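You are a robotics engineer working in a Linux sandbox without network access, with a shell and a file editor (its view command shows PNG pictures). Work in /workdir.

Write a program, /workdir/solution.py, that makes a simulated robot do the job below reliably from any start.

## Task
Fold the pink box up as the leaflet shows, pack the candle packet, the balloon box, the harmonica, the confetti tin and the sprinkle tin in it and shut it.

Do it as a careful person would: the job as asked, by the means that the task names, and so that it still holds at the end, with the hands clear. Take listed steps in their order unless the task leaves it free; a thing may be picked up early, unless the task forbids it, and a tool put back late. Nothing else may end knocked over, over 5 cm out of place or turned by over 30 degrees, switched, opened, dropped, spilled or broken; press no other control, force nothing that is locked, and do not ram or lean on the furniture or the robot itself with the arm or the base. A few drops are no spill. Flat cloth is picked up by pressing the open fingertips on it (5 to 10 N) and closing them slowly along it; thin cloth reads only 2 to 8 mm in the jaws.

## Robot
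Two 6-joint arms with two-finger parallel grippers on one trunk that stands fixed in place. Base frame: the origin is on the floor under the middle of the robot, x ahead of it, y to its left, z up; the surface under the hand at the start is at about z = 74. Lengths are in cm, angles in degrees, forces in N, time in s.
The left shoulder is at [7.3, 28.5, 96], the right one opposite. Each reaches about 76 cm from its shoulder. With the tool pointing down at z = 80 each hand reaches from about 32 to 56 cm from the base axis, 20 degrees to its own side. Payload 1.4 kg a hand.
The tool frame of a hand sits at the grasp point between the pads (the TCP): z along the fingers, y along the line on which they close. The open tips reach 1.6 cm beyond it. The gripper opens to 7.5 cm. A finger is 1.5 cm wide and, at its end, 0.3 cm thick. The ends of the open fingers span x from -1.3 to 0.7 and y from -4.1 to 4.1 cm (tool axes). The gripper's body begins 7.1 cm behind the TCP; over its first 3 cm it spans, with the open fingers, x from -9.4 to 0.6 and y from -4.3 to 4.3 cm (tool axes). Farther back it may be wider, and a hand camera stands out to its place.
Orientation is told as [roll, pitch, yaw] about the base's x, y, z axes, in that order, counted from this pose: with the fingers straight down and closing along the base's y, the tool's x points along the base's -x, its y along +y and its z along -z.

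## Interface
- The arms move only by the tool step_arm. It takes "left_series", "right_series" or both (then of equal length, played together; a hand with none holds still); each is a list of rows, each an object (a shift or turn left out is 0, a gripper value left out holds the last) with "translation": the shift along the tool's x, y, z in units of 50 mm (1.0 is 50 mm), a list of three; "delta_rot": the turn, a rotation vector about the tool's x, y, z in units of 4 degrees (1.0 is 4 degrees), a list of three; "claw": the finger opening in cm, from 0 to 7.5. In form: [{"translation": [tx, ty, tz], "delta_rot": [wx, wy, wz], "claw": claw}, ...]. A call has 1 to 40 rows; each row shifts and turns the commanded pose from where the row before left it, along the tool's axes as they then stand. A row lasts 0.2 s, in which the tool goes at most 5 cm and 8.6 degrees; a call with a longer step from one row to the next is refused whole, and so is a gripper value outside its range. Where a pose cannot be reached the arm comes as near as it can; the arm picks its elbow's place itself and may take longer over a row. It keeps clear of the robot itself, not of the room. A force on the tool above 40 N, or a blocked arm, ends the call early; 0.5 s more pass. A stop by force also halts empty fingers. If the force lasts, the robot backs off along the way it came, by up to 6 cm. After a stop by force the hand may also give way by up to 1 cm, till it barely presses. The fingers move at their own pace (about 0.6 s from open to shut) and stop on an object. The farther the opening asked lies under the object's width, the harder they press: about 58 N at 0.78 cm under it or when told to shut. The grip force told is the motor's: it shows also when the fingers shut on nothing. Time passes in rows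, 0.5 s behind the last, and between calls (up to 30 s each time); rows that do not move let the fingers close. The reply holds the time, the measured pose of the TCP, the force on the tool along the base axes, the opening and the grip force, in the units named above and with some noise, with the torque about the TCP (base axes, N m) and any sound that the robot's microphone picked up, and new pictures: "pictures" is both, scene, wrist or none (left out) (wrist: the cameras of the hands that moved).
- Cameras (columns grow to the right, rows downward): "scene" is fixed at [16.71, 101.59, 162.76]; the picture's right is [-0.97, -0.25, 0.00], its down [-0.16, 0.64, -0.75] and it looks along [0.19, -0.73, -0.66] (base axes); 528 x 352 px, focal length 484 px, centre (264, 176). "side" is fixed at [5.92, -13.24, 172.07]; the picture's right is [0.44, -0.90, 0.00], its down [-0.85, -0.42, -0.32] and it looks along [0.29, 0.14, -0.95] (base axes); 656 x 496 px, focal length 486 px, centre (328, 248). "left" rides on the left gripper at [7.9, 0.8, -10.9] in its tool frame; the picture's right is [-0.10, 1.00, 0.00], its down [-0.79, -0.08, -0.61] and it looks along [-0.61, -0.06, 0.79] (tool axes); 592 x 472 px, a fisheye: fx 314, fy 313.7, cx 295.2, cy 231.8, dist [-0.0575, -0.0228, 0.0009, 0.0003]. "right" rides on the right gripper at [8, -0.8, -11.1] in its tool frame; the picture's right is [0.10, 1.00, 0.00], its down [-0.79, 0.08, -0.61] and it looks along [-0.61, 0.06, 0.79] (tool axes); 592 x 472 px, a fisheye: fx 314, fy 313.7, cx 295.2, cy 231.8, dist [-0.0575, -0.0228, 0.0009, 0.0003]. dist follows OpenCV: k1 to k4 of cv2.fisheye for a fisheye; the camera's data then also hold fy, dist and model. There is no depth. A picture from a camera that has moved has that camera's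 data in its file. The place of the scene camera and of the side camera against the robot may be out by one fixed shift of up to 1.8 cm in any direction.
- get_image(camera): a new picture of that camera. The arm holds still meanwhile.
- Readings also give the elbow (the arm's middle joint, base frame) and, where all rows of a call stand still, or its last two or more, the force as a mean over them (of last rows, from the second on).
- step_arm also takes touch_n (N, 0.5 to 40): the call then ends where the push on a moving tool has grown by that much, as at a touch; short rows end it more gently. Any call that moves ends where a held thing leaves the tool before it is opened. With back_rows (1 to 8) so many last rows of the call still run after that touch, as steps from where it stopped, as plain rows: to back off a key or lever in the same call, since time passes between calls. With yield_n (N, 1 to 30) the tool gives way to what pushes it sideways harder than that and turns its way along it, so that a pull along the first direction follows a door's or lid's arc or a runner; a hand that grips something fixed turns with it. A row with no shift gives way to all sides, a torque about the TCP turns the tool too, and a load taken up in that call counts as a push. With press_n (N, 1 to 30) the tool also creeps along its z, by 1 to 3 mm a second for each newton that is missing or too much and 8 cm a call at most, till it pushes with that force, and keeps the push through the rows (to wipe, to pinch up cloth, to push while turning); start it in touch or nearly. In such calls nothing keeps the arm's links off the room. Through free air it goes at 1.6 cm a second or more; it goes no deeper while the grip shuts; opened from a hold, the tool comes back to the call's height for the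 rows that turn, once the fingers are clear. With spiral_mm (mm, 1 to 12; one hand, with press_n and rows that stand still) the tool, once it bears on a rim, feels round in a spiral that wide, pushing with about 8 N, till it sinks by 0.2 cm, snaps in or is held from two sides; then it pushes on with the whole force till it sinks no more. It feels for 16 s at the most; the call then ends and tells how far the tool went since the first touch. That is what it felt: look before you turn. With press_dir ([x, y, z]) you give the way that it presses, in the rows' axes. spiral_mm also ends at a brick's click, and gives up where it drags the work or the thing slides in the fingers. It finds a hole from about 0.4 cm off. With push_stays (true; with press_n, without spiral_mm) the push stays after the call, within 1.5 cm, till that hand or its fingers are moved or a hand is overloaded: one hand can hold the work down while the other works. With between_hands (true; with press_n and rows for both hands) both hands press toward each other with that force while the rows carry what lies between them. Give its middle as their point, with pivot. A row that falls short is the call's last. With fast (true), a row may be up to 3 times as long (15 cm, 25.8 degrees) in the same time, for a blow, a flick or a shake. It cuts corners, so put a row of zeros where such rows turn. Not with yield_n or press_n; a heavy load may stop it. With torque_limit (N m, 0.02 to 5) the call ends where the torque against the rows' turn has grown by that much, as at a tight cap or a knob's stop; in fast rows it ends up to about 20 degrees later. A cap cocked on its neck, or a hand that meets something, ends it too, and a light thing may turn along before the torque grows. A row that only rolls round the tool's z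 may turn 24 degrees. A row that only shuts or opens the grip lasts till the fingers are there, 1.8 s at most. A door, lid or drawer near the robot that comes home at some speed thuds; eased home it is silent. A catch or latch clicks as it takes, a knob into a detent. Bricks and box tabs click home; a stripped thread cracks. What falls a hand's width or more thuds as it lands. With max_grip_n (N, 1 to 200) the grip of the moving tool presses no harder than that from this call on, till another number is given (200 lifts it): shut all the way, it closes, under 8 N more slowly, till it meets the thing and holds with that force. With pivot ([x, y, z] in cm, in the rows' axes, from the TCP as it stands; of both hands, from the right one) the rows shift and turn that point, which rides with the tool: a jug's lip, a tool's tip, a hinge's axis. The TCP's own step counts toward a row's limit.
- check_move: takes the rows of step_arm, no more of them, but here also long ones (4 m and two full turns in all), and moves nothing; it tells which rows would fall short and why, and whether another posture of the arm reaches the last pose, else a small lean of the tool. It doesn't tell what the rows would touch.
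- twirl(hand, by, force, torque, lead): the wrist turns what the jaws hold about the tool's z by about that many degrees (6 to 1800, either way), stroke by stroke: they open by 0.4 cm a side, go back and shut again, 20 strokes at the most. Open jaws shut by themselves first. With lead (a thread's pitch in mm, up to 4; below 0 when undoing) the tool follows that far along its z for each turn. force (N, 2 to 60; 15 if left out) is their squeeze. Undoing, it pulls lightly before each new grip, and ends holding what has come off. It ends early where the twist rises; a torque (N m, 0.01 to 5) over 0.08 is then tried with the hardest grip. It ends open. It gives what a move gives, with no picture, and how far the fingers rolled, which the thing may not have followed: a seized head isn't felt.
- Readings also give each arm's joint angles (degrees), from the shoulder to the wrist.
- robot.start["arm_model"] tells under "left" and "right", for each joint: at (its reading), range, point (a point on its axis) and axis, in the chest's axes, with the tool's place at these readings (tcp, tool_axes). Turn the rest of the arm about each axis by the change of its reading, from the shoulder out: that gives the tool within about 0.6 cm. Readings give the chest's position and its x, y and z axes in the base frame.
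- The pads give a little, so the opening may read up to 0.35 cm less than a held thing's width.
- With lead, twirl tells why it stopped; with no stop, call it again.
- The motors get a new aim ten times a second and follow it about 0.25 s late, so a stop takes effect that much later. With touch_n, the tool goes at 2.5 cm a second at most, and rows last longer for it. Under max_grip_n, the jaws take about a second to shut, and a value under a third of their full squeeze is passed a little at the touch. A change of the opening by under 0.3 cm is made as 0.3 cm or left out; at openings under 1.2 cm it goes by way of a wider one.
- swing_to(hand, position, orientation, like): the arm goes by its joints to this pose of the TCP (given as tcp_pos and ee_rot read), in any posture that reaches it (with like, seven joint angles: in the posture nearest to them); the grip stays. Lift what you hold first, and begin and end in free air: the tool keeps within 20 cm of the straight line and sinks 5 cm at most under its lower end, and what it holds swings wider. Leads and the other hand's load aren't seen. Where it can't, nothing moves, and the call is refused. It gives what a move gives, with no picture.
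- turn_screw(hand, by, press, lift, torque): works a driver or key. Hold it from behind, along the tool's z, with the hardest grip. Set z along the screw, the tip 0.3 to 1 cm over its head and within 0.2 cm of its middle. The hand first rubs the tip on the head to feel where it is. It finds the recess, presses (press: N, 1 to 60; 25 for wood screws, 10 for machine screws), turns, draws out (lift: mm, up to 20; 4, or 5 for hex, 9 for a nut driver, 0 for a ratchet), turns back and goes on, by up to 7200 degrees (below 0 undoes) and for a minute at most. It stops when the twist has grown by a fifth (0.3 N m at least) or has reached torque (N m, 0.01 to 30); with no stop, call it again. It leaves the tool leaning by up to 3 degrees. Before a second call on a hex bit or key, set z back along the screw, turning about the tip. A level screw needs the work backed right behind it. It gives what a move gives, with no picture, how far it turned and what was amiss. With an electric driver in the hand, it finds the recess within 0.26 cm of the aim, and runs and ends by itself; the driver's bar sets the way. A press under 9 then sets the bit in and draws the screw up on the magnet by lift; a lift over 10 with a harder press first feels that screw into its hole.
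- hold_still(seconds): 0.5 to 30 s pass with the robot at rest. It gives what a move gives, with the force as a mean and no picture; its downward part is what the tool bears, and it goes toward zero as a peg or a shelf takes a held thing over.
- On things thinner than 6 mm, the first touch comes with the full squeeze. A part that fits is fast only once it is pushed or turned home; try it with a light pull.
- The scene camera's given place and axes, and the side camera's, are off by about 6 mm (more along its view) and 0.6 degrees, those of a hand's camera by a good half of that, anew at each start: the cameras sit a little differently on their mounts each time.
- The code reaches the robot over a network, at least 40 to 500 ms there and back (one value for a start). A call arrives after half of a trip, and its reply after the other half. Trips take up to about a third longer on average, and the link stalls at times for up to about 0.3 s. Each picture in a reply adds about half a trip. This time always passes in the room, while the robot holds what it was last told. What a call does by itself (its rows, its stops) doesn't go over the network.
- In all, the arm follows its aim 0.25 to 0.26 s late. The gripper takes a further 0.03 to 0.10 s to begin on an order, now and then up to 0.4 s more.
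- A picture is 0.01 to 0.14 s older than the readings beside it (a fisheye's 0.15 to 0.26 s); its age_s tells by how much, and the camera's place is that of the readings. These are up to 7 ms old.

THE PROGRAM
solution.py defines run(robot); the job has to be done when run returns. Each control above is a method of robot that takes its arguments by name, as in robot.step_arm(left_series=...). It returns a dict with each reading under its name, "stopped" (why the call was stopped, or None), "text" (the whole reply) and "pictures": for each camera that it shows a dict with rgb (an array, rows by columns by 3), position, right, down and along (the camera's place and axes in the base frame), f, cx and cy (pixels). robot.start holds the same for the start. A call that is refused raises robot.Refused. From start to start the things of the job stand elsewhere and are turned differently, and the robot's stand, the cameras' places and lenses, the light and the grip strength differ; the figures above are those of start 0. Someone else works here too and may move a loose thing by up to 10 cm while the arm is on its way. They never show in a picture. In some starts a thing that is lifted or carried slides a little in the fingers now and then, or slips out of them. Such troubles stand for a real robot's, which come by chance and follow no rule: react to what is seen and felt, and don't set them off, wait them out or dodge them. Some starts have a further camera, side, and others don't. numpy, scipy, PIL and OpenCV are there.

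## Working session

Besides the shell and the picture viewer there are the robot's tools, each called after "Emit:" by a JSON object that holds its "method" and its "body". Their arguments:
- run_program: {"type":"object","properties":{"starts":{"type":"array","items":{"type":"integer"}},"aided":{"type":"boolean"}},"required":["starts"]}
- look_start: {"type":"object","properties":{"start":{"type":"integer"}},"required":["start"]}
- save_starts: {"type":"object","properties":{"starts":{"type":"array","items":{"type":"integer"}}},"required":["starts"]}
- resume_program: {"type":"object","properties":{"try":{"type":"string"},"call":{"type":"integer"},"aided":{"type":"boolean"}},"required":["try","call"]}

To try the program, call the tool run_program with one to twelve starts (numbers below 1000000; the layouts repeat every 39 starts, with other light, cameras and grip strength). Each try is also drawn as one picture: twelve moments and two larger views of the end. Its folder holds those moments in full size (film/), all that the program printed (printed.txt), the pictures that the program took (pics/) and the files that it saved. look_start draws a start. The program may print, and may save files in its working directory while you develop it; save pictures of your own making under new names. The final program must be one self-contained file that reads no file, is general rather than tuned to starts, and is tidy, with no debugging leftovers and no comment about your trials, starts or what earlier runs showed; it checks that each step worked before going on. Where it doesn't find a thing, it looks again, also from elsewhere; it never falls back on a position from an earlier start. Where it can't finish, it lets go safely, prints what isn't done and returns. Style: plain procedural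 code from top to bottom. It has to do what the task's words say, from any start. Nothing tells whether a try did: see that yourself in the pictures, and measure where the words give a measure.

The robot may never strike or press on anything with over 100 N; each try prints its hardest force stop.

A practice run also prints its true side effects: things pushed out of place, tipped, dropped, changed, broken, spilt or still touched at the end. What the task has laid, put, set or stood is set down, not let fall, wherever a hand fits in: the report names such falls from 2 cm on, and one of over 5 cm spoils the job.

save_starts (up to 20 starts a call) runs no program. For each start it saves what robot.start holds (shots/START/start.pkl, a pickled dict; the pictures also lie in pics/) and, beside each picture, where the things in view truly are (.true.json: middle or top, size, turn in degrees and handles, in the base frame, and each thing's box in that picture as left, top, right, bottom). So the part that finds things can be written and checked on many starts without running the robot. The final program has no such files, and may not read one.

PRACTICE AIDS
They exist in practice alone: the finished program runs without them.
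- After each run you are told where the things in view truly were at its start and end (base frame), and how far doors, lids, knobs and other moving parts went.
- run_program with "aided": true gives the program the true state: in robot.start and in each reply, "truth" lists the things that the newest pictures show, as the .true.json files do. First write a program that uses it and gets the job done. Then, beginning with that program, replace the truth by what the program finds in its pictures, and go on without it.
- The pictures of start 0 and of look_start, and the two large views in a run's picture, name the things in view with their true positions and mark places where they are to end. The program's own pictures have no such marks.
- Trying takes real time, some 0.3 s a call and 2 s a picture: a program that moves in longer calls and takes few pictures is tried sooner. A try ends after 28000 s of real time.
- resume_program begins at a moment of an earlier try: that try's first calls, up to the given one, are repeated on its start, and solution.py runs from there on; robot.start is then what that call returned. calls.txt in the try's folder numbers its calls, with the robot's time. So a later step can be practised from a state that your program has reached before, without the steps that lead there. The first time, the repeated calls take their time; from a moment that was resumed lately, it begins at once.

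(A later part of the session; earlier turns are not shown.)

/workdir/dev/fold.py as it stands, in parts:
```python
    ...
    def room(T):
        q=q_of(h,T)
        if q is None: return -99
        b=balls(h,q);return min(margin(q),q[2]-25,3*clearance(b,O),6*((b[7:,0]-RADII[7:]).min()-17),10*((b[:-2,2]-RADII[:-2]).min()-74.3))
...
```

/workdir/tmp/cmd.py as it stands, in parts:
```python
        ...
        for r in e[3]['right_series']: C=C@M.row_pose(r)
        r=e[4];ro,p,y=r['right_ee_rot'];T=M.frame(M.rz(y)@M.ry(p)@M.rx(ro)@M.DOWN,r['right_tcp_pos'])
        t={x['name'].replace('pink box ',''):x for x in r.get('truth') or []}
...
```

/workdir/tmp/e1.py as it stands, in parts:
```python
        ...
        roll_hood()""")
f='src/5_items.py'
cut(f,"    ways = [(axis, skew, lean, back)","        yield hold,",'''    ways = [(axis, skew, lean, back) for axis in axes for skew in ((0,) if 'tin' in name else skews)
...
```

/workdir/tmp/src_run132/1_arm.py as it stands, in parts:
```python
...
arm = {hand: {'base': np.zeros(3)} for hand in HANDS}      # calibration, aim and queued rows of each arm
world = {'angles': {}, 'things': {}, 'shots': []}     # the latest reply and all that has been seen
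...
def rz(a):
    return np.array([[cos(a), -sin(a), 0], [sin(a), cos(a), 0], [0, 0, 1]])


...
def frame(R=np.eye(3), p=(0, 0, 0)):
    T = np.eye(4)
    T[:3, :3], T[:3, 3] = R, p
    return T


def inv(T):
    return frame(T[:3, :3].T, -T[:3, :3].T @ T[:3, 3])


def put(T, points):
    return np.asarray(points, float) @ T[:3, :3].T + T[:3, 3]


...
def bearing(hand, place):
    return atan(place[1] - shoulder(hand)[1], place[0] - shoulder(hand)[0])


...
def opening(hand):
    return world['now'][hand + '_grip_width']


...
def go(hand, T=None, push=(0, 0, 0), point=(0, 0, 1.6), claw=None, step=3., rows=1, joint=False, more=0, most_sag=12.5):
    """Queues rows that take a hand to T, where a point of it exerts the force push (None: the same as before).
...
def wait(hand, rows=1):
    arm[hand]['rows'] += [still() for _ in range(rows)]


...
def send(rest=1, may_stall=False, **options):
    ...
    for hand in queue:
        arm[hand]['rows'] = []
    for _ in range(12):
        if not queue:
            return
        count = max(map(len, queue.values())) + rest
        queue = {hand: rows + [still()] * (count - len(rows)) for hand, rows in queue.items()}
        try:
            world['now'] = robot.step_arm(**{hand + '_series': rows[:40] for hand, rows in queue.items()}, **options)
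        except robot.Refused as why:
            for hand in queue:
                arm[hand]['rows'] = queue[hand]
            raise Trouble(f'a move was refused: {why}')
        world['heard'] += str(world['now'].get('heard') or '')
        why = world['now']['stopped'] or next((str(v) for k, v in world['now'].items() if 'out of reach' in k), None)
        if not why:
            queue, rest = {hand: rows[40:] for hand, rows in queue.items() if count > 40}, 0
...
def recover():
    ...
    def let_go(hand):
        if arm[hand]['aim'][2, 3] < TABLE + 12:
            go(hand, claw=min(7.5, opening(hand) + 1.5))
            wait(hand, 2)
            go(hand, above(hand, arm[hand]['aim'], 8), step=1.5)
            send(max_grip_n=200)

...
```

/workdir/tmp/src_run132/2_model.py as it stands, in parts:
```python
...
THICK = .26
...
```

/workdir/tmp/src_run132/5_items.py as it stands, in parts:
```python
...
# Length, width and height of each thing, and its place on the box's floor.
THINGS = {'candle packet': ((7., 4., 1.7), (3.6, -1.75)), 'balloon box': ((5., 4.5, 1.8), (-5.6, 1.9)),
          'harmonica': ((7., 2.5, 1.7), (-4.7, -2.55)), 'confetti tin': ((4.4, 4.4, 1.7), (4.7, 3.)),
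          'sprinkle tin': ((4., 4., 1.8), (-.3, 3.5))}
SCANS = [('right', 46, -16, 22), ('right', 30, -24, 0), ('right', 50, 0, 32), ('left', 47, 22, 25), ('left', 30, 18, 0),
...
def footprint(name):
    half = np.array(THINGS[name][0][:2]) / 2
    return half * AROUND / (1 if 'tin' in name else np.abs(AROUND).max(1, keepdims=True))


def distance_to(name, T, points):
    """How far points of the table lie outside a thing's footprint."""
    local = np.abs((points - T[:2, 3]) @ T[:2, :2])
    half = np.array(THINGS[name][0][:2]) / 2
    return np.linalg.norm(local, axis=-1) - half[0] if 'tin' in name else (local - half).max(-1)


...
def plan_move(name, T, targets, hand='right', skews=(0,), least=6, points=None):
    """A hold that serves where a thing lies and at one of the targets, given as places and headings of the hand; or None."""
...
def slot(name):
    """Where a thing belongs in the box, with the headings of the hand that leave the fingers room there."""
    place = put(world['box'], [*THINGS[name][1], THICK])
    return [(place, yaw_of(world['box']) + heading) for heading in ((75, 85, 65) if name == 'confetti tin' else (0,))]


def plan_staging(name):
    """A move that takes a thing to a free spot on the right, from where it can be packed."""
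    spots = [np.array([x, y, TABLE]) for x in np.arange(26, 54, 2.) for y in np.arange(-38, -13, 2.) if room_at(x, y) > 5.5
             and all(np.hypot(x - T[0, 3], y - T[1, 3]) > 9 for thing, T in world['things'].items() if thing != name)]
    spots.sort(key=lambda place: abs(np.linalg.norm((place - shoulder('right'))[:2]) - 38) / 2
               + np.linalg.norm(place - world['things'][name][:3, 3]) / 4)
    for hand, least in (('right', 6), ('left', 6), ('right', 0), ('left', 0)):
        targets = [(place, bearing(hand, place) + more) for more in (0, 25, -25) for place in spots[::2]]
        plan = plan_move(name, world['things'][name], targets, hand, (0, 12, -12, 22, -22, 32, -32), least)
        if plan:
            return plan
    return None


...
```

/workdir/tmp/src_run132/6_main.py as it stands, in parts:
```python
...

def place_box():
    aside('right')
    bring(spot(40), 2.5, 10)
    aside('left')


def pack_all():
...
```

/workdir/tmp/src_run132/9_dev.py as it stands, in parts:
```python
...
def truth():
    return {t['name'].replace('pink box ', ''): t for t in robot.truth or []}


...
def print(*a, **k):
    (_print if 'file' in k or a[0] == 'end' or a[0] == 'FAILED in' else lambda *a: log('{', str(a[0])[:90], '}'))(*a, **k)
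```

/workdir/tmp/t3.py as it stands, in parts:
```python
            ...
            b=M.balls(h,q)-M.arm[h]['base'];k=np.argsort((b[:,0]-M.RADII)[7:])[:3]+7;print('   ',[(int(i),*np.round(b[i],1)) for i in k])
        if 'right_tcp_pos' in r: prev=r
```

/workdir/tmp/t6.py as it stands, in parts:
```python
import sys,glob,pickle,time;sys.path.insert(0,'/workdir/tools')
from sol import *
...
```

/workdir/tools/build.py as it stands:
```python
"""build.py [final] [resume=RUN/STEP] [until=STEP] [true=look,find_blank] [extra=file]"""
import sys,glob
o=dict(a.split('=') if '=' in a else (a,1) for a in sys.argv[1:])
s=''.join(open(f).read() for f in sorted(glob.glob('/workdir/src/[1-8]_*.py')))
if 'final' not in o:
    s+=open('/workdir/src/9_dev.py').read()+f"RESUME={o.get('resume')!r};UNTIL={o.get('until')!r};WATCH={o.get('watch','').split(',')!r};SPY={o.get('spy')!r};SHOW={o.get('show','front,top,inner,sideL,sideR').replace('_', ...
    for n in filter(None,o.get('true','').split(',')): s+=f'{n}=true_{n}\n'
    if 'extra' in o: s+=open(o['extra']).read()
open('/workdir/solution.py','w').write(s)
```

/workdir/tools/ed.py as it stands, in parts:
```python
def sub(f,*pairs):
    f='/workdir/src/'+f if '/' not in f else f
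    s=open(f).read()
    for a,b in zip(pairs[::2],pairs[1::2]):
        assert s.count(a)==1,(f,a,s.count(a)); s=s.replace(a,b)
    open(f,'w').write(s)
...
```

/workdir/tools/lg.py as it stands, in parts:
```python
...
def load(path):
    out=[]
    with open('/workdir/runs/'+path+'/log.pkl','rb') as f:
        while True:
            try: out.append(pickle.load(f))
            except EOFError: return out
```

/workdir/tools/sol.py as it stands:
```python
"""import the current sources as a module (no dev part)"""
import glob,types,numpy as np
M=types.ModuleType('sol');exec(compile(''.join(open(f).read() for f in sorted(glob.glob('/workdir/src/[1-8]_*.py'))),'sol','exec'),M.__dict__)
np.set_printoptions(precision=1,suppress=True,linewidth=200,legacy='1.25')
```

View /workdir/tmp/a.png

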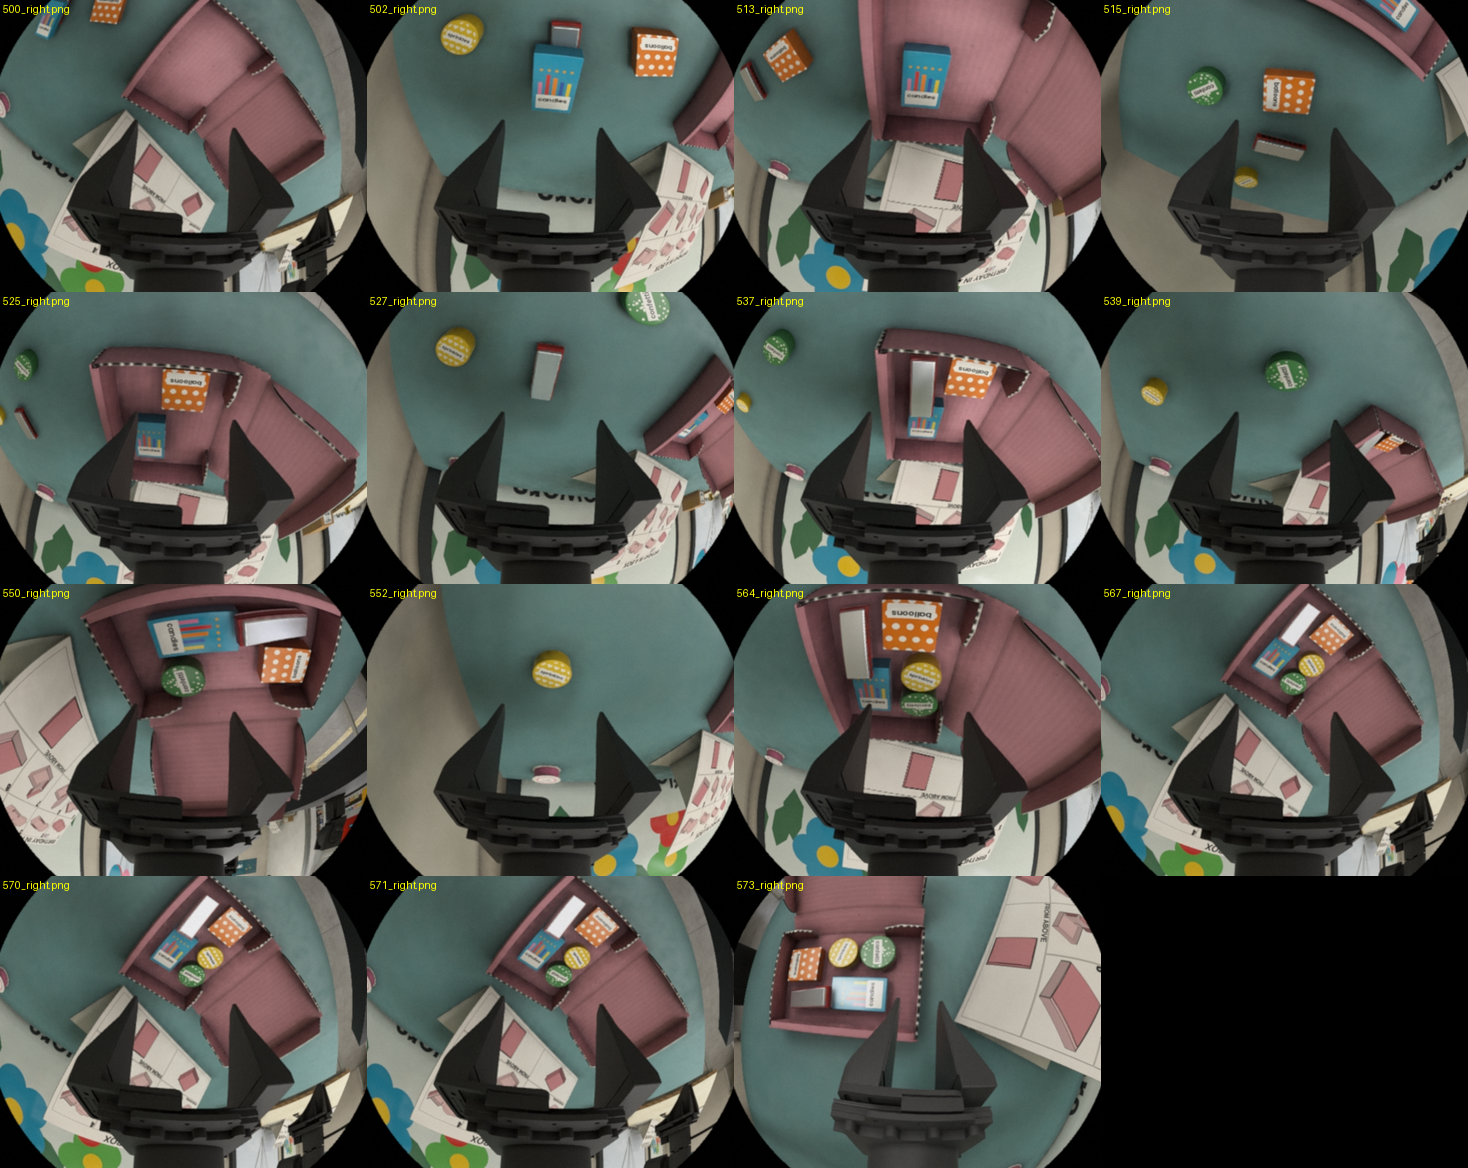

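```bash
cd /workdir && export OMP_NUM_THREADS=1 && cat tools/lg.py | head -30; cat > tmp/t7.py <<'E'
import sys,glob,pickle,time;sys.path.insert(0,'/workdir/tools')
from sol import *
R={n:[] for n in M.THINGS};E={n:[] for n in M.THINGS}
for f in sorted(glob.glob('runs/1[23]?_*/pack_all.ck')):
    a,w,n=pickle.load(open(f,'rb'));t=w['now'].get('truth')
    if not t: continue
    t={x['name']:x for x in t}
    if 'pink box' not in t: continue
    B=M.frame(M.rz(t['pink box']['yaw']),[*t['pink box']['centre'][:2],74]);o=[]
    for k in M.THINGS:
        if k in t:
            p=M.put(M.inv(B),t[k]['centre']);e=p[:2]-M.THINGS[k][1];R[k].append(e);b=M.put(M.inv(w['box']),w['things'][k][:3,3]);E[k].append(b[:2]-p[:2])
            o.append('%s %.1f,%.1f'%(k[:3],*e)+('' if 'tin' in k else '/%d'%((t[k]['yaw']-t['pink box']['yaw']+45)%90-45))+(' Z%.1f'%p[2] if p[2]>1.3 else ''))
    print(f.split('/')[1],*o)
for k in R: print(k,np.mean(R[k],0).round(2),np.std(R[k],0).round(2),'belief',np.mean(E[k],0).round(2),np.std(E[k],0).round(2),np.abs(E[k]).max(0).round(2))
E
python tmp/t7.py
```

```text
import pickle
def load(path):
    out=[]
    with open('/workdir/runs/'+path+'/log.pkl','rb') as f:
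        while True:
            try: out.append(pickle.load(f))
            except EOFError: return out
123_start39 can 0.3,-0.1/1 bal 0.5,-0.3/1 har 0.1,-0.3/1 con -0.0,0.3 spr 0.2,-0.1
123_start40 can 0.4,0.0/1 bal 0.2,0.1/0 har 0.4,-0.1/0 con -0.2,0.3 spr 0.3,-0.1
123_start52 can 0.4,0.0/0 bal 0.7,-0.0/-1 har 0.7,-0.1/-1 con 0.0,0.3 spr 0.2,-0.0
129_start101 can 0.3,-0.2/-1 bal 0.2,-0.1/0 har 0.2,-0.1/0 con -0.2,0.3 spr 0.3,-0.2
129_start42 can 0.0,-0.0/0 bal 0.6,0.0/-1 har 0.4,-0.0/0 con -0.1,0.4 spr 0.3,-0.4
129_start43 can 0.3,-0.2/0 bal -0.4,-0.0/1 har 0.7,-0.1/0 con -0.0,0.3 spr -0.1,-0.5
129_start45 can 0.3,-0.2/1 bal -0.0,0.2/0 har 0.4,-0.0/0 con -0.2,0.5 spr 0.2,-0.1
129_start46 can 0.4,-0.1/0 bal 0.4,-0.3/1 har 0.6,-0.4/0 con -0.3,0.2 spr 0.2,-0.2
129_start51 can 0.6,-0.1/2 bal 0.0,0.9/0 har 1.0,-0.0/2 con -0.0,0.4 spr -1.0,-0.0
129_start53 can 0.5,-0.2/-1 bal 0.4,-0.2/0 har 0.6,-0.1/1 con -0.1,0.4 spr 0.1,-0.2
129_start88 can 0.7,-0.1/1 bal 0.6,-0.0/0 har 1.1,0.1/0 con 0.3,0.3 spr 0.5,-0.2
130_start55 can 0.5,-0.1/1 bal 0.4,-0.2/1 har 0.5,-0.3/1 con -0.0,0.0 spr 0.1,-0.1
130_start56 can 0.3,-0.3/2 bal -0.0,-0.3/0 har 1.3,-0.9/1 con 0.6,-0.3 spr 1.0,-0.7
130_start57 can -0.2,-0.1/1 bal 0.1,-0.2/0 har 0.7,-0.2/1 con -0.1,0.5 spr 0.1,-0.1
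130_start58 can 0.6,-0.2/-1 bal 0.7,-0.3/-1 har 0.4,-0.3/-1 con 0.0,0.3 spr 0.5,-0.2
130_start59 can 0.5,-0.2/0 bal 0.2,-0.1/1 har 0.8,-0.1/0 con 0.1,0.5 spr -0.5,-0.1 Z2.0
130_start60 can 0.2,-0.0/1 bal 0.2,-0.0/1 har 0.3,-0.0/1 con 0.0,0.1 spr 0.0,0.0
130_start61 can 0.1,-0.1/0 bal 0.3,-0.2/1 har 0.7,-0.1/1 con -0.1,0.5 spr 0.6,-0.3
130_start63 can 0.1,-0.3/0 bal -0.1,-0.2/0 har 0.8,-0.3/-1 con 0.0,0.3 spr 0.2,-0.1
130_start83 can -0.2,-0.1/0 bal 0.0,-0.1/0 har 0.4,-0.1/0 con -0.3,0.2 spr 0.3,-0.1
130_start87 can 0.5,-0.1/5 bal 0.4,-0.2/1 har 0.8,-0.3/0 con 0.1,0.3 spr 0.4,-0.3
130_start89 can 0.3,-0.1/0 bal 0.3,-0.2/1 har 0.4,-0.1/0 con -0.0,0.4 spr 0.5,-0.2
131_start64 can 0.0,-0.0/0 bal -0.3,-0.1/0 har 0.3,-0.2/0 con -0.2,0.3 spr 0.3,0.1
131_start65 can 0.4,0.0/0 bal 0.0,-0.0/0 har 0.4,-0.0/1 con -0.0,0.4 spr 0.2,-0.1
131_start67 can 0.5,-0.2/1 bal 0.4,-0.2/2 har 0.2,-0.2/0 con -0.1,0.4 spr 0.7,-0.2
131_start68 can 0.3,-0.2/0 bal 0.2,-0.2/0 har 0.2,-0.3/1 con -0.2,0.1 spr 0.4,-0.4
131_start70 can 0.3,-0.1/1 bal 0.5,-0.1/0 har 0.8,-0.2/0 con -0.1,0.4 spr 0.3,-0.1
131_start73 can 0.0,-0.1/0 bal 0.3,-0.1/1 har 0.4,-0.0/0 con 0.0,0.3 spr 0.2,-0.0
131_start74 can 0.1,-0.1/0 bal 0.0,-0.1/0 har 0.8,-0.1/0 con 0.2,0.3 spr 0.3,-0.2
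131_start75 can 0.4,-0.2/0 bal 0.1,-0.2/1 har 0.7,-0.2/1 con 0.0,0.2 spr 0.2,-0.1
131_start76 can 0.2,-0.1/0 bal 0.3,-0.0/1 har 0.2,-0.1/-1 con 0.1,0.0 spr 0.3,-0.0
131_start77 can -0.0,0.1/1 bal 0.2,0.1/1 har 0.3,0.1/1 con 0.0,0.1 spr 0.1,0.1
candle packet [ 0.3 -0.1] [0.2 0.1] belief [0.1 0.2] [0.1 0.1] [0.2 0.3]
balloon box [ 0.2 -0.1] [0.2 0.2] belief [0.  0.4] [0.2 0.1] [0.9 0.6]
harmonica [ 0.5 -0.2] [0.3 0.2] belief [0. 0.] [0.1 0.1] [0.1 0.3]
confetti tin [-0.   0.3] [0.2 0.2] belief [0.2 0.2] [0.1 0.1] [0.4 0.4]
sprinkle tin [ 0.2 -0.2] [0.3 0.1] belief [0.9 0.1] [0.3 0.1] [1.2 0.3]
```

```bash
cd /workdir && export OMP_NUM_THREADS=1 && cat > tmp/t8.py <<'E'
import sys,glob,pickle,time;sys.path.insert(0,'/workdir/tools')
from sol import *
import lg
for f in sorted(glob.glob('runs/13[01]_*/pack_all.ck'))+glob.glob('runs/129_start51/pack_all.ck'):
    run=f.split('/')[1];n1=pickle.load(open(f,'rb'))[2];n0=pickle.load(open(f.replace('pack_all','place_box'),'rb'))[2]
    C=[c for c in lg.load(run) if c[0]=='call' and n0<c[1]<=n1 and c[2]=='step_arm'];o=[]
    for i,c in enumerate(C):
        if c[3].get('max_grip_n')==12:
            j=next(j for j in range(i,len(C)) if C[j][3].get('max_grip_n')==200)
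            def tipz(r):
                ro,p,y=r['right_ee_rot'];return r['right_tcp_pos'][2]
            def th(r):
                P=np.array(r['right_tcp_pos']);t=[x for x in r.get('truth',[]) if x['name'] in M.THINGS]
                if not t: return None
                x=min(t,key=lambda x:np.linalg.norm(x['centre']-P));y=r['right_ee_rot'][2]
                return x['name'][:3],(M.rz(-y)@(x['centre']-P))
            a,b=th(c[4]),th(C[j-1][4])
            o.append('%s dz%.1f'%(a and a[0],tipz(C[j-1][4])-tipz(c[4]))+(' s%.1f'%(b[1]-a[1])[0] if a and b and a[0]==b[0] else ''))
    print(run[4:],' | '.join(o))
E
python tmp/t8.py; grep -A1 PACK_ALL runs/130_start59/trace.txt runs/131_start6[45]/trace.txt | cut -c1-600
```

```text
start55 can dz0.5 s0.3 | bal dz0.4 s0.6 | har dz0.4 s0.3 | con dz0.5 s-0.6 | spr dz0.5 s0.4
start56 can dz0.5 s-0.1 | bal dz0.5 s0.3 | har dz0.0 s0.0 | har dz0.4 s0.1 | con dz0.8 s-0.1 | spr dz0.5 s0.0
start57 can dz0.7 s0.0 | bal dz0.6 s0.1 | har dz0.5 s0.1 | con dz0.7 s-0.4 | spr dz0.7 s-0.1
start58 can dz0.6 s0.1 | bal dz0.7 s0.3 | har dz0.6 s0.5 | con dz0.7 s-1.3 | spr dz0.6 s0.1
start59 can dz0.6 s0.6 | bal dz1.0 s0.6 | har dz0.6 | con dz0.8 s-1.3 | spr dz0.7 s0.3 | spr dz1.1 s-0.3
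start60 can dz0.4 s0.0 | bal dz0.5 s0.2 | har dz0.3 s0.0 | con dz0.5 s-0.3 | spr dz0.5 s0.1
start61 can dz0.6 s0.3 | bal dz0.6 s0.5 | har dz0.6 s0.3 | con dz0.6 s-0.6 | spr dz0.7 s0.4
start63 can dz0.6 s-0.2 | bal dz0.7 s0.5 | har dz0.5 s0.2 | con dz0.5 s-0.8 | spr dz0.5 s0.3
start83 can dz0.6 s-0.4 | bal dz0.6 s0.4 | har dz0.3 s0.7 | con dz0.5 s-1.2 | spr dz0.4 s0.7
start87 can dz0.0 s0.0 | can dz0.6 s0.5 | bal dz0.6 s-0.0 | har dz0.6 s0.2 | con dz0.7 s-0.8 | spr dz0.8 s0.4
start89 can dz0.5 s0.4 | bal dz0.5 s0.1 | har dz3.0 | har dz0.5 s0.2 | con dz0.6 s-0.1 | spr dz0.6 s0.1
start64 can dz-0.1 s0.4 | can dz0.4 s-0.2 | bal dz0.3 s0.2 | har dz0.4 s-0.2 | con dz0.5 s0.7 | spr dz0.6 s-0.4
start65 can dz0.6 s0.1 | bal dz0.6 s0.1 | har dz0.4 s0.2 | con dz0.6 s0.0 | spr dz0.6 s0.0
start67 can dz0.5 s0.4 | bal dz0.5 s0.4 | har dz0.5 s-0.2 | con dz0.7 s-1.0 | spr dz0.6 s0.1
start68 can dz0.6 s-0.3 | bal dz0.7 s0.4 | har dz0.5 s0.6 | con dz0.7 s-0.8 | spr dz0.5 s-0.0
start70 can dz0.5 s-0.3 | bal dz0.7 s-0.1 | har dz0.6 s-0.2 | con dz0.7 s0.1 | spr dz0.6 s-0.2
start73 can dz0.0 s0.0 | can dz0.5 s-0.5 | bal dz0.3 s0.2 | bal dz0.3 s0.2 | har dz0.3 s0.2 | con dz0.4 s-1.3 | spr dz0.4 s-0.1
start74 can dz0.6 s-0.5 | bal dz0.0 s0.0 | bal dz0.8 s-0.2 | har dz0.5 s0.2 | con dz0.6 s-0.7 | spr dz0.6 s0.1
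start75 can dz0.4 s0.4 | bal dz0.8 s0.1 | har dz0.5 | con dz0.5 s-1.5 | spr dz0.5 s0.3
start76 can dz0.4 s-0.3 | bal dz0.4 s0.4 | har dz0.6 s-0.0 | con dz0.5 s-1.2 | spr dz0.4 s0.3
start77 can dz0.5 s-0.0 | bal dz0.4 s0.1 | har dz0.0 s0.0 | har dz0.4 s0.2 | con dz0.9 s0.5 | spr dz0.5 s0.0
start51 can dz0.5 s0.1 | bal dz0.9 s0.6 | har dz0.9 s0.2 | con dz0.6 s-1.1 | spr dz0.6 s0.4 | spr dz0.6 s-0.2
runs/130_start59/trace.txt:PACK_ALL 439: [442 @40,2/11] () move_thing(candle packet) (can0.6 bal0.4 con0.8 spr1.0) (can0.1 spr0.1) move_thing(balloon box) (har1.0 bal0.3) (bal0.2 spr0.2) move_thing(harmonica) (con0.4 spr0.8) scan_table (spr0.4) (har1.3 bal1.6 spr1.2) (con0.4 spr0.9) scan_table (spr0.4) (bal1.6 spr1.2) () (can0.5) (can0.5) (har0.7 spr0.8) (con0.4 spr0.8) scan_table (spr0.4) (har1.3 bal1.4 spr1.2) (con0.4 spr0.9) scan_table (spr0.4) (har1.2 bal1.6 spr1.2) { packing the harmonica: the harmonica is not where it was seen } recover move_thing(harmonica) (con0.4 spr0.9) scan_table (s
runs/130_start59/trace.txt-SHUT 567: lid_is_shut [571 back=46 lid=-3(6)] shut_lid hold_side [573 @40,3/10] push_lid [581 lid=-3(6)] free_side hook_front [586 @40,3/11 q175/122] lid_is_shut [617 @41,3/11] 
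--
runs/131_start64/trace.txt:PACK_ALL 458: (can0.3) move_thing(candle packet) (can0.2) (can0.3) (con0.2 can0.6) move_thing(candle packet) (con0.2 can0.4) () move_thing(balloon box) (spr0.3 har0.6 bal0.5) (con0.3 bal0.3) move_thing(harmonica) (har0.8) (con0.4 har0.3 bal0.1) move_thing(confetti tin) (con0.4 har0.5) (con0.3 can0.2 har0.2 bal0.4) move_thing(sprinkle tin) (spr0.5) (spr0.8 har0.2) (con0.3 har0.1 bal0.1) 
runs/131_start64/trace.txt-SHUT 534: lid_is_shut [538 back=45 lid=-4(6)] shut_lid hold_side push_lid [548 @41,3/10 again] free_side hook_front [554 @40,3/10] lid_is_shut [586 @41,2/10] 
--
runs/131_start65/trace.txt:PACK_ALL 474: [477 @40,3/10] (con0.2) move_thing(candle packet) (har0.8 can0.4 con1.1 bal0.1) (can0.0) move_thing(balloon box) (har1.6 bal0.4) (har0.4 can0.1 bal0.3) move_thing(harmonica) (har0.4 con0.7 bal0.5) (har0.3 can0.3 bal0.2) move_thing(confetti tin) (con0.2) (har0.3 can0.2 con0.4 bal0.3) move_thing(sprinkle tin) (spr0.3) (har0.1 spr1.1) (har0.3 can0.2 con0.2) 
runs/131_start65/trace.txt-SHUT 538: lid_is_shut [542 back=44 lid=-1(6)] shut_lid hold_side push_lid free_side hook_front lid_is_shut [586 @41,3/10] 
```

```bash
cd /workdir && export OMP_NUM_THREADS=1 OPENBLAS_NUM_THREADS=1 && cat > tmp/t9.py <<'E'
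import sys,glob,pickle,time;sys.path.insert(0,'/workdir/tools')
from sol import *
from multiprocessing import Pool
a,w,n=pickle.load(open('runs/131_start64/place_box.ck','rb'));M.arm.update(a);M.world.update(w);M.world['things']={}
M.world['box']=M.frame(M.rz(10),[40,2.5,74])
def one(p):
    x,y=p;b=M.bearing('right',[x,y]);s=''
    for d in range(-90,90,15):
        T=M.frame(M.rz(b+d),[x,y,74]);s+='#' if M.plan_move('candle packet',T,M.slot('candle packet'),least=3) else '.'
    return s
with Pool(2) as P:
  for x in (24,27,30,36,42,48,52):
    print(x,*P.map(one,[(x,y) for y in (-11,-14,-18,-24,-30,-36)]))
E
time python tmp/t9.py
```

```text
24 #.......#### #.........## #.........## #..........# ............ ##..........
27 ##.....##### ##......#### ##......#### ##.......### ###.......## ####.......#
30 ##....###### ##....###### ###....##### ####...##### #####...#### ######....##
36 ############ ############ ############ ############ ############ ############
42 ############ ############ ############ ############ ############ ############
48 ############ ############ ############ ############ ############ ############
52 ############ ############ ############ ############ ############ ############
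real	0m4.515s
user	0m7.859s
sys	0m0.096s
```

```bash
cd /workdir && cat tools/ed.py && python - <<'E'
import sys;sys.path.insert(0,'tools')
from ed import *
sub('5_items.py',"""THINGS = {'candle packet': ((7., 4., 1.7), (3.6, -1.75)), 'balloon box': ((5., 4.5, 1.8), (-5.6, 1.9)),
          'harmonica': ((7., 2.5, 1.7), (-4.7, -2.55)), 'confetti tin': ((4.4, 4.4, 1.7), (4.7, 3.)),
          'sprinkle tin': ((4., 4., 1.8), (-.3, 3.5))}""",
"""THINGS = {'candle packet': ((7., 4., 1.7), (3.9, -1.75)), 'balloon box': ((5., 4.5, 1.8), (-5.8, 1.9)),
          'harmonica': ((7., 2.5, 1.7), (-5., -2.55)), 'confetti tin': ((4.4, 4.4, 1.7), (4.9, 2.9)),
          'sprinkle tin': ((4., 4., 1.8), (-.4, 3.6))}""",
"""    \"\"\"Where a thing belongs in the box, with the headings of the hand that leave the fingers room there.\"\"\"
    place = put(world['box'], [*THINGS[name][1], THICK])
""","""    \"\"\"Where a thing belongs in the box, clear of those packed before, and the headings of the hand that leave the fingers room.\"\"\"
    def crowding(by):
        rim = footprint(name) + THINGS[name][1] + [by, 0]
        gaps = [distance_to(thing, inv(world['box']) @ T, rim).min() for thing, T in world['things'].items() if thing != name]
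        return sum(max(0, 1 - room) ** 2 for room in [*gaps, 9.5 - np.abs(rim[:, 0]).max()]) + by ** 2 / 10

    x, y = THINGS[name][1]
    place = put(world['box'], [x + min(np.arange(-1.2, 1.3, .1), key=crowding), y, THICK])
""",
"""    for hand, least in (('right', 6), ('left', 6), ('right', 0), ('left', 0)):
        targets = [(place, bearing(hand, place) + more) for more in (0, 25, -25) for place in spots[::2]]
""","""    for far, least, hand in product((True, False), (6, 0), ('right', 'left')):
        places = [place for place in spots if (place[0] > 33) == far][::2]
        targets = [(place, bearing(hand, place) + more) for more in (0, 25, -25) for place in places]
""",
"""from where it can be packed.""","""best well away from the trunk, from where it can be packed.""")
sub('1_arm.py',"""            go(hand, claw=min(7.5, opening(hand) + 1.5))
            wait(hand, 2)
""","""            upright = hand != carrying and abs(arm[hand]['aim'][2, 1]) < .35
            go(hand, claw=7.5 if upright else min(7.5, opening(hand) + 1.5))
            wait(hand, 4)
""")
E
python tools/build.py until=close_front && python tools/flake.py | grep -v "unused local"; grep -n "spot on the right" src/5_items.py
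```

```text
def sub(f,*pairs):
    f='/workdir/src/'+f if '/' not in f else f
    s=open(f).read()
    for a,b in zip(pairs[::2],pairs[1::2]):
        assert s.count(a)==1,(f,a,s.count(a)); s=s.replace(a,b)
    open(f,'w').write(s)
def cut(f,a,b,new):
    """replace from marker a up to marker b"""
    f='/workdir/src/'+f if '/' not in f else f
    s=open(f).read();i=s.index(a);j=s.index(b,i+1) if b else len(s)
    open(f,'w').write(s[:i]+new+s[j:])
undefined first in run
unused globals ['run', 'os', 'time', 'true_look', 'true_find_blank']
long [2152, 2155, 2196, 2197, 2234, 2256, 2282, 2286, 2308, 2315]
190:    """A move that takes a thing to a free spot on the right, best well away from the trunk, from where it can be packed."""
```

```bash
cd /workdir && python tools/build.py
```

```text
(no output)
```

Emit:
{"method": "run_program", "body": {"starts": [69,78,222,261], "aided": true}}

```text
start 69: the program ran to its end; ended at 304 s after 123 calls; force stops 0; side effects: none; picture: runs/133_start69/film.png
truly, at the start (base frame, cm): pink box middle [35.7, 21.6, 74.1], turned 19.0 degrees; candle packet middle [39.2, -20.7, 74.8], turned -4.0 degrees; pink box inside top [35.6, 21.8, 74.3], turned 19.0 degrees; balloon box middle [30.2, -2.6, 74.9], turned 147.0 degrees; harmonica middle [21.0, -3.6, 74.8], turned 83.0 degrees; confetti tin middle [42.2, 0.7, 74.8], turned 103.0 degrees; sprinkle tin middle [18.4, 11.1, 74.9], turned -108.0 degrees; pink box back wall middle [32.8, 29.8, 74.1], turned to -0.0 degrees (shut 90.0, open 0.0); pink box left front ear middle [27.7, 9.6, 74.1], turned to 0.0 degrees (shut 90.0, open 0.0); pink box left side middle [24.7, 17.8, 74.1], turned to 0.0 degrees (shut 90.0, open 0.0); pink box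 left back ear middle [21.9, 25.9, 74.1], turned to 0.0 degrees (shut 90.0, open 0.0); pink box lid middle [30.2, 37.4, 74.1], turned to -0.0 degrees (shut 90.0, open 0.0); pink box front wall middle [38.6, 13.5, 74.1], turned to -0.0 degrees (shut 90.0, open 0.0); pink box left lid wing middle [20.0, 34.1, 74.1], turned to 0.0 degrees (shut 90.0, open 0.0); pink box inner wall middle [40.0, 9.2, 74.1], turned to 0.0 degrees (shut 90.0, open 0.0); pink box wall top middle [39.3, 11.3, 74.1], turned to -0.0 degrees (shut 90.0, open 0.0)
truly, at the end (base frame, cm): pink box middle [35.7, 21.6, 74.1], turned 19.0 degrees; candle packet middle [39.2, -20.7, 74.8], turned -4.0 degrees; pink box inside top [35.6, 21.8, 74.3], turned 19.0 degrees; balloon box middle [46.2, -28.0, 74.9], turned 93.0 degrees; harmonica middle [39.8, -35.8, 74.8], turned -11.0 degrees; confetti tin middle [46.0, -13.9, 74.8], turned 126.0 degrees; sprinkle tin middle [18.4, 11.1, 74.9], turned -108.0 degrees; pink box lid middle [30.2, 37.4, 74.1], turned to -0.0 degrees (shut 90.0, open 0.0); pink box back wall middle [32.8, 29.8, 74.1], turned to -0.0 degrees (shut 90.0, open 0.0); pink box lid flap middle [27.6, 44.7, 74.1], turned to 0.0 degrees (shut 90.0, open 0.0); pink box right lid wing middle [40.1, 41.2, 74.1], turned to 0.0 degrees (shut 90.0, open 0.0); pink box left lid wing middle [20.0, 34.1, 74.1], turned to 0.0 degrees (shut 90.0, open 0.0); pink box right back ear middle [43.8, 33.5, 74.1], turned to 0.0 degrees (shut 90.0, open 0.0); pink box left back ear middle [21.9, 25.9, 74.1], turned to 0.0 degrees (shut 90.0, open 0.0); pink box right side middle [46.7, 25.5, 74.1], turned to 0.0 degrees (shut 90.0, open 0.0); pink box left side middle [24.7, 17.8, 74.1], turned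 to 0.0 degrees (shut 90.0, open 0.0)
truly, parts that move: pink box back wall turns from 90 (shut) to 0 (open) degrees: -0 at the start, -0 to -0 on the way, -0 at the end; pink box left front ear turns from 90 (shut) to 0 (open) degrees: 0 at the start, 0 to 0 on the way, 0 at the end; pink box left side turns from 90 (shut) to 0 (open) degrees: 0 at the start, 0 to 0 on the way, 0 at the end; pink box left back ear turns from 90 (shut) to 0 (open) degrees: 0 at the start, 0 to 0 on the way, 0 at the end; pink box lid turns from 90 (shut) to 0 (open) degrees: -0 at the start, -0 to -0 on the way, -0 at the end; pink box front wall turns from 90 (shut) to 0 (open) degrees: -0 at the start, -0 to -0 on the way, -0 at the end; pink box left lid wing turns from 90 (shut) to 0 (open) degrees: 0 at the start, 0 to 0 on the way, 0 at the end; pink box inner wall turns from 90 (shut) to 0 (open) degrees: 0 at the start, 0 to 0 on the way, 0 at the end
FAILED in clear_way 119 clearing the table

start 78: the program ran to its end; ended at 1392 s after 549 calls; force stops 2, the hardest at 40 N; side effects: none; picture: runs/133_start78/film.png
truly, at the start (base frame, cm): pink box middle [39.1, 12.3, 74.1], turned -16.0 degrees; candle packet middle [27.5, -11.7, 74.8], turned 117.0 degrees; pink box inside top [39.1, 12.4, 74.3], turned -16.0 degrees; balloon box middle [37.3, -28.3, 74.9], turned -47.0 degrees; harmonica middle [35.4, -16.1, 74.8], turned -105.0 degrees; confetti tin middle [50.6, -19.9, 74.8], turned 65.0 degrees; sprinkle tin middle [29.3, -25.9, 74.9], turned -146.0 degrees; pink box left front ear middle [25.5, 7.0, 74.1], turned to 0.0 degrees (shut 90.0, open 0.0); pink box inner wall middle [35.5, -0.4, 74.1], turned to 0.0 degrees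 (shut 90.0, open 0.0); pink box wall top middle [36.1, 1.8, 74.1], turned to -0.0 degrees (shut 90.0, open 0.0); pink box front wall middle [36.7, 4.0, 74.1], turned to -0.0 degrees (shut 90.0, open 0.0); pink box left side middle [27.9, 15.4, 74.1], turned to 0.0 degrees (shut 90.0, open 0.0); pink box right front ear middle [47.9, 0.7, 74.1], turned to 0.0 degrees (shut 90.0, open 0.0); pink box left back ear middle [30.2, 23.6, 74.1], turned to 0.0 degrees (shut 90.0, open 0.0); pink box back wall middle [41.4, 20.6, 74.1], turned to -0.0 degrees (shut 90.0, open 0.0); pink box right side middle [50.2, 9.2, 74.1], turned to 0.0 degrees (shut 90.0, open 0.0)
truly, at the end (base frame, cm): pink box middle [40.5, 2.4, 74.1], turned 10.0 degrees; candle packet middle [45.1, 1.5, 75.1], turned 101.0 degrees; pink box inside top [40.5, 2.5, 74.3], turned 10.0 degrees; balloon box middle [34.7, 3.2, 75.2], turned -78.0 degrees; harmonica middle [36.3, -1.0, 75.1], turned -170.0 degrees; confetti tin middle [44.9, 6.5, 75.1], turned 151.0 degrees; sprinkle tin middle [39.9, 5.9, 75.2], turned 165.0 degrees; pink box back wall middle [39.3, 9.0, 76.1], turned to 87.0 degrees (shut 90.0, open 0.0); pink box left back ear middle [32.0, 7.3, 76.1], turned to 89.4 degrees (shut 90.0, open 0.0); pink box right back ear middle [46.6, 10.0, 76.1], turned to 89.3 degrees (shut 90.0, open 0.0); pink box left front ear middle [34.5, -5.2, 76.1], turned to 89.5 degrees (shut 90.0, open 0.0); pink box wall top middle [41.7, -3.9, 78.0], turned to 91.0 degrees (shut 90.0, open 0.0); pink box lid middle [40.4, 3.1, 77.8], turned to 95.7 degrees (shut 90.0, open 0.0); pink box front wall middle [41.7, -4.2, 76.1], turned to 89.2 degrees (shut 90.0, open 0.0); pink box inner wall middle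 [41.6, -3.5, 76.1], turned to 87.9 degrees (shut 90.0, open 0.0); pink box lid flap middle [41.5, -3.0, 75.9], turned to 83.6 degrees (shut 90.0, open 0.0)
truly, parts that move: pink box left front ear turns from 90 (shut) to 0 (open) degrees: 0 at the start, 0 to 119 on the way, 89.5 at the end; pink box inner wall turns from 90 (shut) to 0 (open) degrees: 0 at the start, -3 to 109.3 on the way, 87.9 at the end; pink box wall top turns from 90 (shut) to 0 (open) degrees: -0 at the start, -0 to 97.9 on the way, 91 at the end; pink box front wall turns from 90 (shut) to 0 (open) degrees: -0 at the start, -0 to 91.2 on the way, 89.2 at the end; pink box left side turns from 90 (shut) to 0 (open) degrees: 0 at the start, 0 to 90.2 on the way, 89.7 at the end; pink box right front ear turns from 90 (shut) to 0 (open) degrees: 0 at the start, 0 to 105.3 on the way, 89.5 at the end; pink box left back ear turns from 90 (shut) to 0 (open) degrees: 0 at the start, 0 to 172 on the way, 89.4 at the end; pink box back wall turns from 90 (shut) to 0 (open) degrees: -0 at the start, -0.2 to 90.7 on the way, 87 at the end
end 549 {'sL': 91, 'sR': 90, 'feL': 90, 'feR': 90, 'top': 90, 'fr': 89, 'in': 89, 'flap': 84, 'wR': 91, 'wL': 90, 'beR': 94, 'beL': 92, 'back': 85, 'lid': 93}

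start 222: the program ran to its end; ended at 1710 s after 613 calls; force stops 1, the hardest at 42 N; side effects: none; picture: runs/133_start222/film.png
truly, at the start (base frame, cm): pink box middle [52.2, 7.9, 74.1], turned -31.0 degrees; candle packet middle [40.2, -17.9, 74.8], turned -82.0 degrees; pink box inside top [52.3, 8.1, 74.3], turned -31.0 degrees; balloon box middle [54.1, -18.9, 74.9], turned -130.0 degrees; harmonica middle [35.4, -6.2, 74.8], turned -176.0 degrees; confetti tin middle [35.1, -25.1, 74.8], turned -19.0 degrees; sprinkle tin middle [42.3, -30.7, 74.9], turned 160.0 degrees; pink box left front ear middle [37.8, 6.3, 74.1], turned to 0.0 degrees (shut 90.0, open 0.0); pink box left side middle [42.2, 13.8, 74.1], turned to 0.0 degrees (shut 90.0, open 0.0); pink box front wall middle [47.8, 0.5, 74.1], turned to -0.0 degrees (shut 90.0, open 0.0); pink box wall top middle [46.7, -1.5, 74.1], turned to -0.0 degrees (shut 90.0, open 0.0); pink box left back ear middle [46.6, 21.2, 74.1], turned to 0.0 degrees (shut 90.0, open 0.0); pink box inner wall middle [45.5, -3.4, 74.1], turned to 0.0 degrees (shut 90.0, open 0.0); pink box back wall middle [56.6, 15.3, 74.1], turned to -0.0 degrees (shut 90.0, open 0.0); pink box left lid wing middle [51.8, 28.0, 74.1], turned to 0.0 degrees (shut 90.0, open 0.0); pink box right front ear middle [57.7, -5.5, 74.1], turned to 0.0 degrees (shut 90.0, open 0.0)
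truly, at the end (base frame, cm): pink box middle [41.0, 2.3, 74.1], turned 11.0 degrees; candle packet middle [45.6, 1.5, 75.1], turned -79.0 degrees; pink box inside top [41.0, 2.5, 74.3], turned 11.0 degrees; balloon box middle [35.0, 3.2, 75.2], turned -80.0 degrees; harmonica middle [36.8, -1.0, 75.1], turned -170.0 degrees; confetti tin middle [45.3, 6.5, 75.1], turned 68.0 degrees; sprinkle tin middle [39.3, 5.4, 75.2], turned -178.0 degrees; pink box back wall middle [39.7, 9.0, 76.1], turned to 87.0 degrees (shut 90.0, open 0.0); pink box left back ear middle [32.5, 7.2, 76.1], turned to 89.4 degrees (shut 90.0, open 0.0); pink box right back ear middle [47.1, 9.9, 76.1], turned to 89.3 degrees (shut 90.0, open 0.0); pink box left front ear middle [35.1, -5.3, 76.1], turned to 89.5 degrees (shut 90.0, open 0.0); pink box lid middle [40.9, 3.0, 77.7], turned to 96.1 degrees (shut 90.0, open 0.0); pink box wall top middle [42.2, -3.9, 78.1], turned to 90.7 degrees (shut 90.0, open 0.0); pink box front wall middle [42.2, -4.3, 76.1], turned to 89.2 degrees (shut 90.0, open 0.0); pink box inner wall middle [42.1, -3.6, 76.1], turned to 88.2 degrees (shut 90.0, open 0.0); pink box left lid wing middle [31.8, 1.1, 76.3], turned to 88.7 degrees (shut 90.0, open 0.0)
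truly, parts that move: pink box left front ear turns from 90 (shut) to 0 (open) degrees: 0 at the start, 0 to 114.4 on the way, 89.5 at the end; pink box left side turns from 90 (shut) to 0 (open) degrees: 0 at the start, 0 to 89.9 on the way, 89.7 at the end; pink box front wall turns from 90 (shut) to 0 (open) degrees: -0 at the start, -0 to 90.9 on the way, 89.2 at the end; pink box wall top turns from 90 (shut) to 0 (open) degrees: -0 at the start, -0 to 98.2 on the way, 90.7 at the end; pink box left back ear turns from 90 (shut) to 0 (open) degrees: 0 at the start, 0 to 172 on the way, 89.4 at the end; pink box inner wall turns from 90 (shut) to 0 (open) degrees: 0 at the start, -4.2 to 108.8 on the way, 88.2 at the end; pink box back wall turns from 90 (shut) to 0 (open) degrees: -0 at the start, -0.1 to 90.7 on the way, 87 at the end; pink box left lid wing turns from 90 (shut) to 0 (open) degrees: 0 at the start, 0 to 92.2 on the way, 88.7 at the end
end 613 {'sL': 91, 'sR': 90, 'feL': 90, 'feR': 90, 'top': 90, 'fr': 89, 'in': 89, 'flap': 84, 'wR': 91, 'wL': 87, 'beR': 95, 'beL': 93, 'back': 85, 'lid': 93}

start 261: the program ran to its end; ended at 590 s after 221 calls; force stops 6, the hardest at 49 N; side effects: none; picture: runs/133_start261/film.png
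truly, at the start (base frame, cm): pink box middle [52.2, 7.9, 74.1], turned -31.0 degrees; candle packet middle [40.2, -17.9, 74.8], turned -82.0 degrees; pink box inside top [52.3, 8.1, 74.3], turned -31.0 degrees; balloon box middle [54.1, -18.9, 74.9], turned -130.0 degrees; harmonica middle [35.4, -6.2, 74.8], turned -176.0 degrees; confetti tin middle [35.1, -25.1, 74.8], turned -19.0 degrees; sprinkle tin middle [42.3, -30.7, 74.9], turned 160.0 degrees; pink box left front ear middle [37.8, 6.3, 74.1], turned to 0.0 degrees (shut 90.0, open 0.0); pink box left side middle [42.2, 13.8, 74.1], turned to 0.0 degrees (shut 90.0, open 0.0); pink box inner wall middle [45.5, -3.4, 74.1], turned to 0.0 degrees (shut 90.0, open 0.0); pink box wall top middle [46.7, -1.5, 74.1], turned to -0.0 degrees (shut 90.0, open 0.0); pink box front wall middle [47.8, 0.5, 74.1], turned to -0.0 degrees (shut 90.0, open 0.0); pink box left back ear middle [46.6, 21.2, 74.1], turned to 0.0 degrees (shut 90.0, open 0.0); pink box right front ear middle [57.7, -5.5, 74.1], turned to 0.0 degrees (shut 90.0, open 0.0); pink box back wall middle [56.6, 15.3, 74.1], turned to -0.0 degrees (shut 90.0, open 0.0); pink box left lid wing middle [51.8, 28.0, 74.1], turned to 0.0 degrees (shut 90.0, open 0.0)
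truly, at the end (base frame, cm): pink box middle [65.5, 27.2, 74.2], turned -4.0 degrees; candle packet middle [40.2, -17.9, 74.8], turned -82.0 degrees; pink box inside top [65.5, 27.4, 74.3], turned -4.0 degrees; balloon box middle [54.1, -18.9, 74.9], turned -130.0 degrees; harmonica middle [52.1, -27.7, 74.8], turned -177.0 degrees; confetti tin middle [35.1, -25.1, 74.8], turned -19.0 degrees; sprinkle tin middle [42.3, -30.7, 74.9], turned 160.0 degrees; pink box left back ear middle [55.1, 36.5, 75.5], turned to 0.0 degrees (shut 90.0, open 0.0); pink box left side middle [54.4, 28.0, 75.5], turned to 44.0 degrees (shut 90.0, open 0.0); pink box left lid wing middle [56.1, 44.9, 74.2], turned to 0.1 degrees (shut 90.0, open 0.0); pink box left front ear middle [53.8, 19.3, 75.5], turned to 0.0 degrees (shut 90.0, open 0.0); pink box back wall middle [66.1, 35.8, 74.2], turned to 0.0 degrees (shut 90.0, open 0.0); pink box lid middle [66.7, 43.9, 74.2], turned to -0.0 degrees (shut 90.0, open 0.0); pink box front wall middle [64.8, 18.6, 74.2], turned to 0.1 degrees (shut 90.0, open 0.0); pink box lid flap middle [67.3, 51.5, 74.2], turned to 0.0 degrees (shut 90.0, open 0.0); pink box wall top middle [64.7, 16.3, 74.2], turned to -0.0 degrees (shut 90.0, open 0.0)
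truly, parts that move: pink box left front ear turns from 90 (shut) to 0 (open) degrees: 0 at the start, 0 to 0 on the way, 0 at the end; pink box left side turns from 90 (shut) to 0 (open) degrees: 0 at the start, 0 to 73.4 on the way, 44 at the end; pink box inner wall turns from 90 (shut) to 0 (open) degrees: 0 at the start, 0 to 0 on the way, -0 at the end; pink box wall top turns from 90 (shut) to 0 (open) degrees: -0 at the start, -0 to -0 on the way, -0 at the end; pink box front wall turns from 90 (shut) to 0 (open) degrees: -0 at the start, -0 to 0.4 on the way, 0.1 at the end; pink box left back ear turns from 90 (shut) to 0 (open) degrees: 0 at the start, 0 to 0 on the way, 0 at the end; pink box right front ear turns from 90 (shut) to 0 (open) degrees: 0 at the start, 0 to 0 on the way, 0 at the end; pink box back wall turns from 90 (shut) to 0 (open) degrees: -0 at the start, -0 to 0.1 on the way, 0 at the end
FAILED in raise_sides 216 folding the sideL
```

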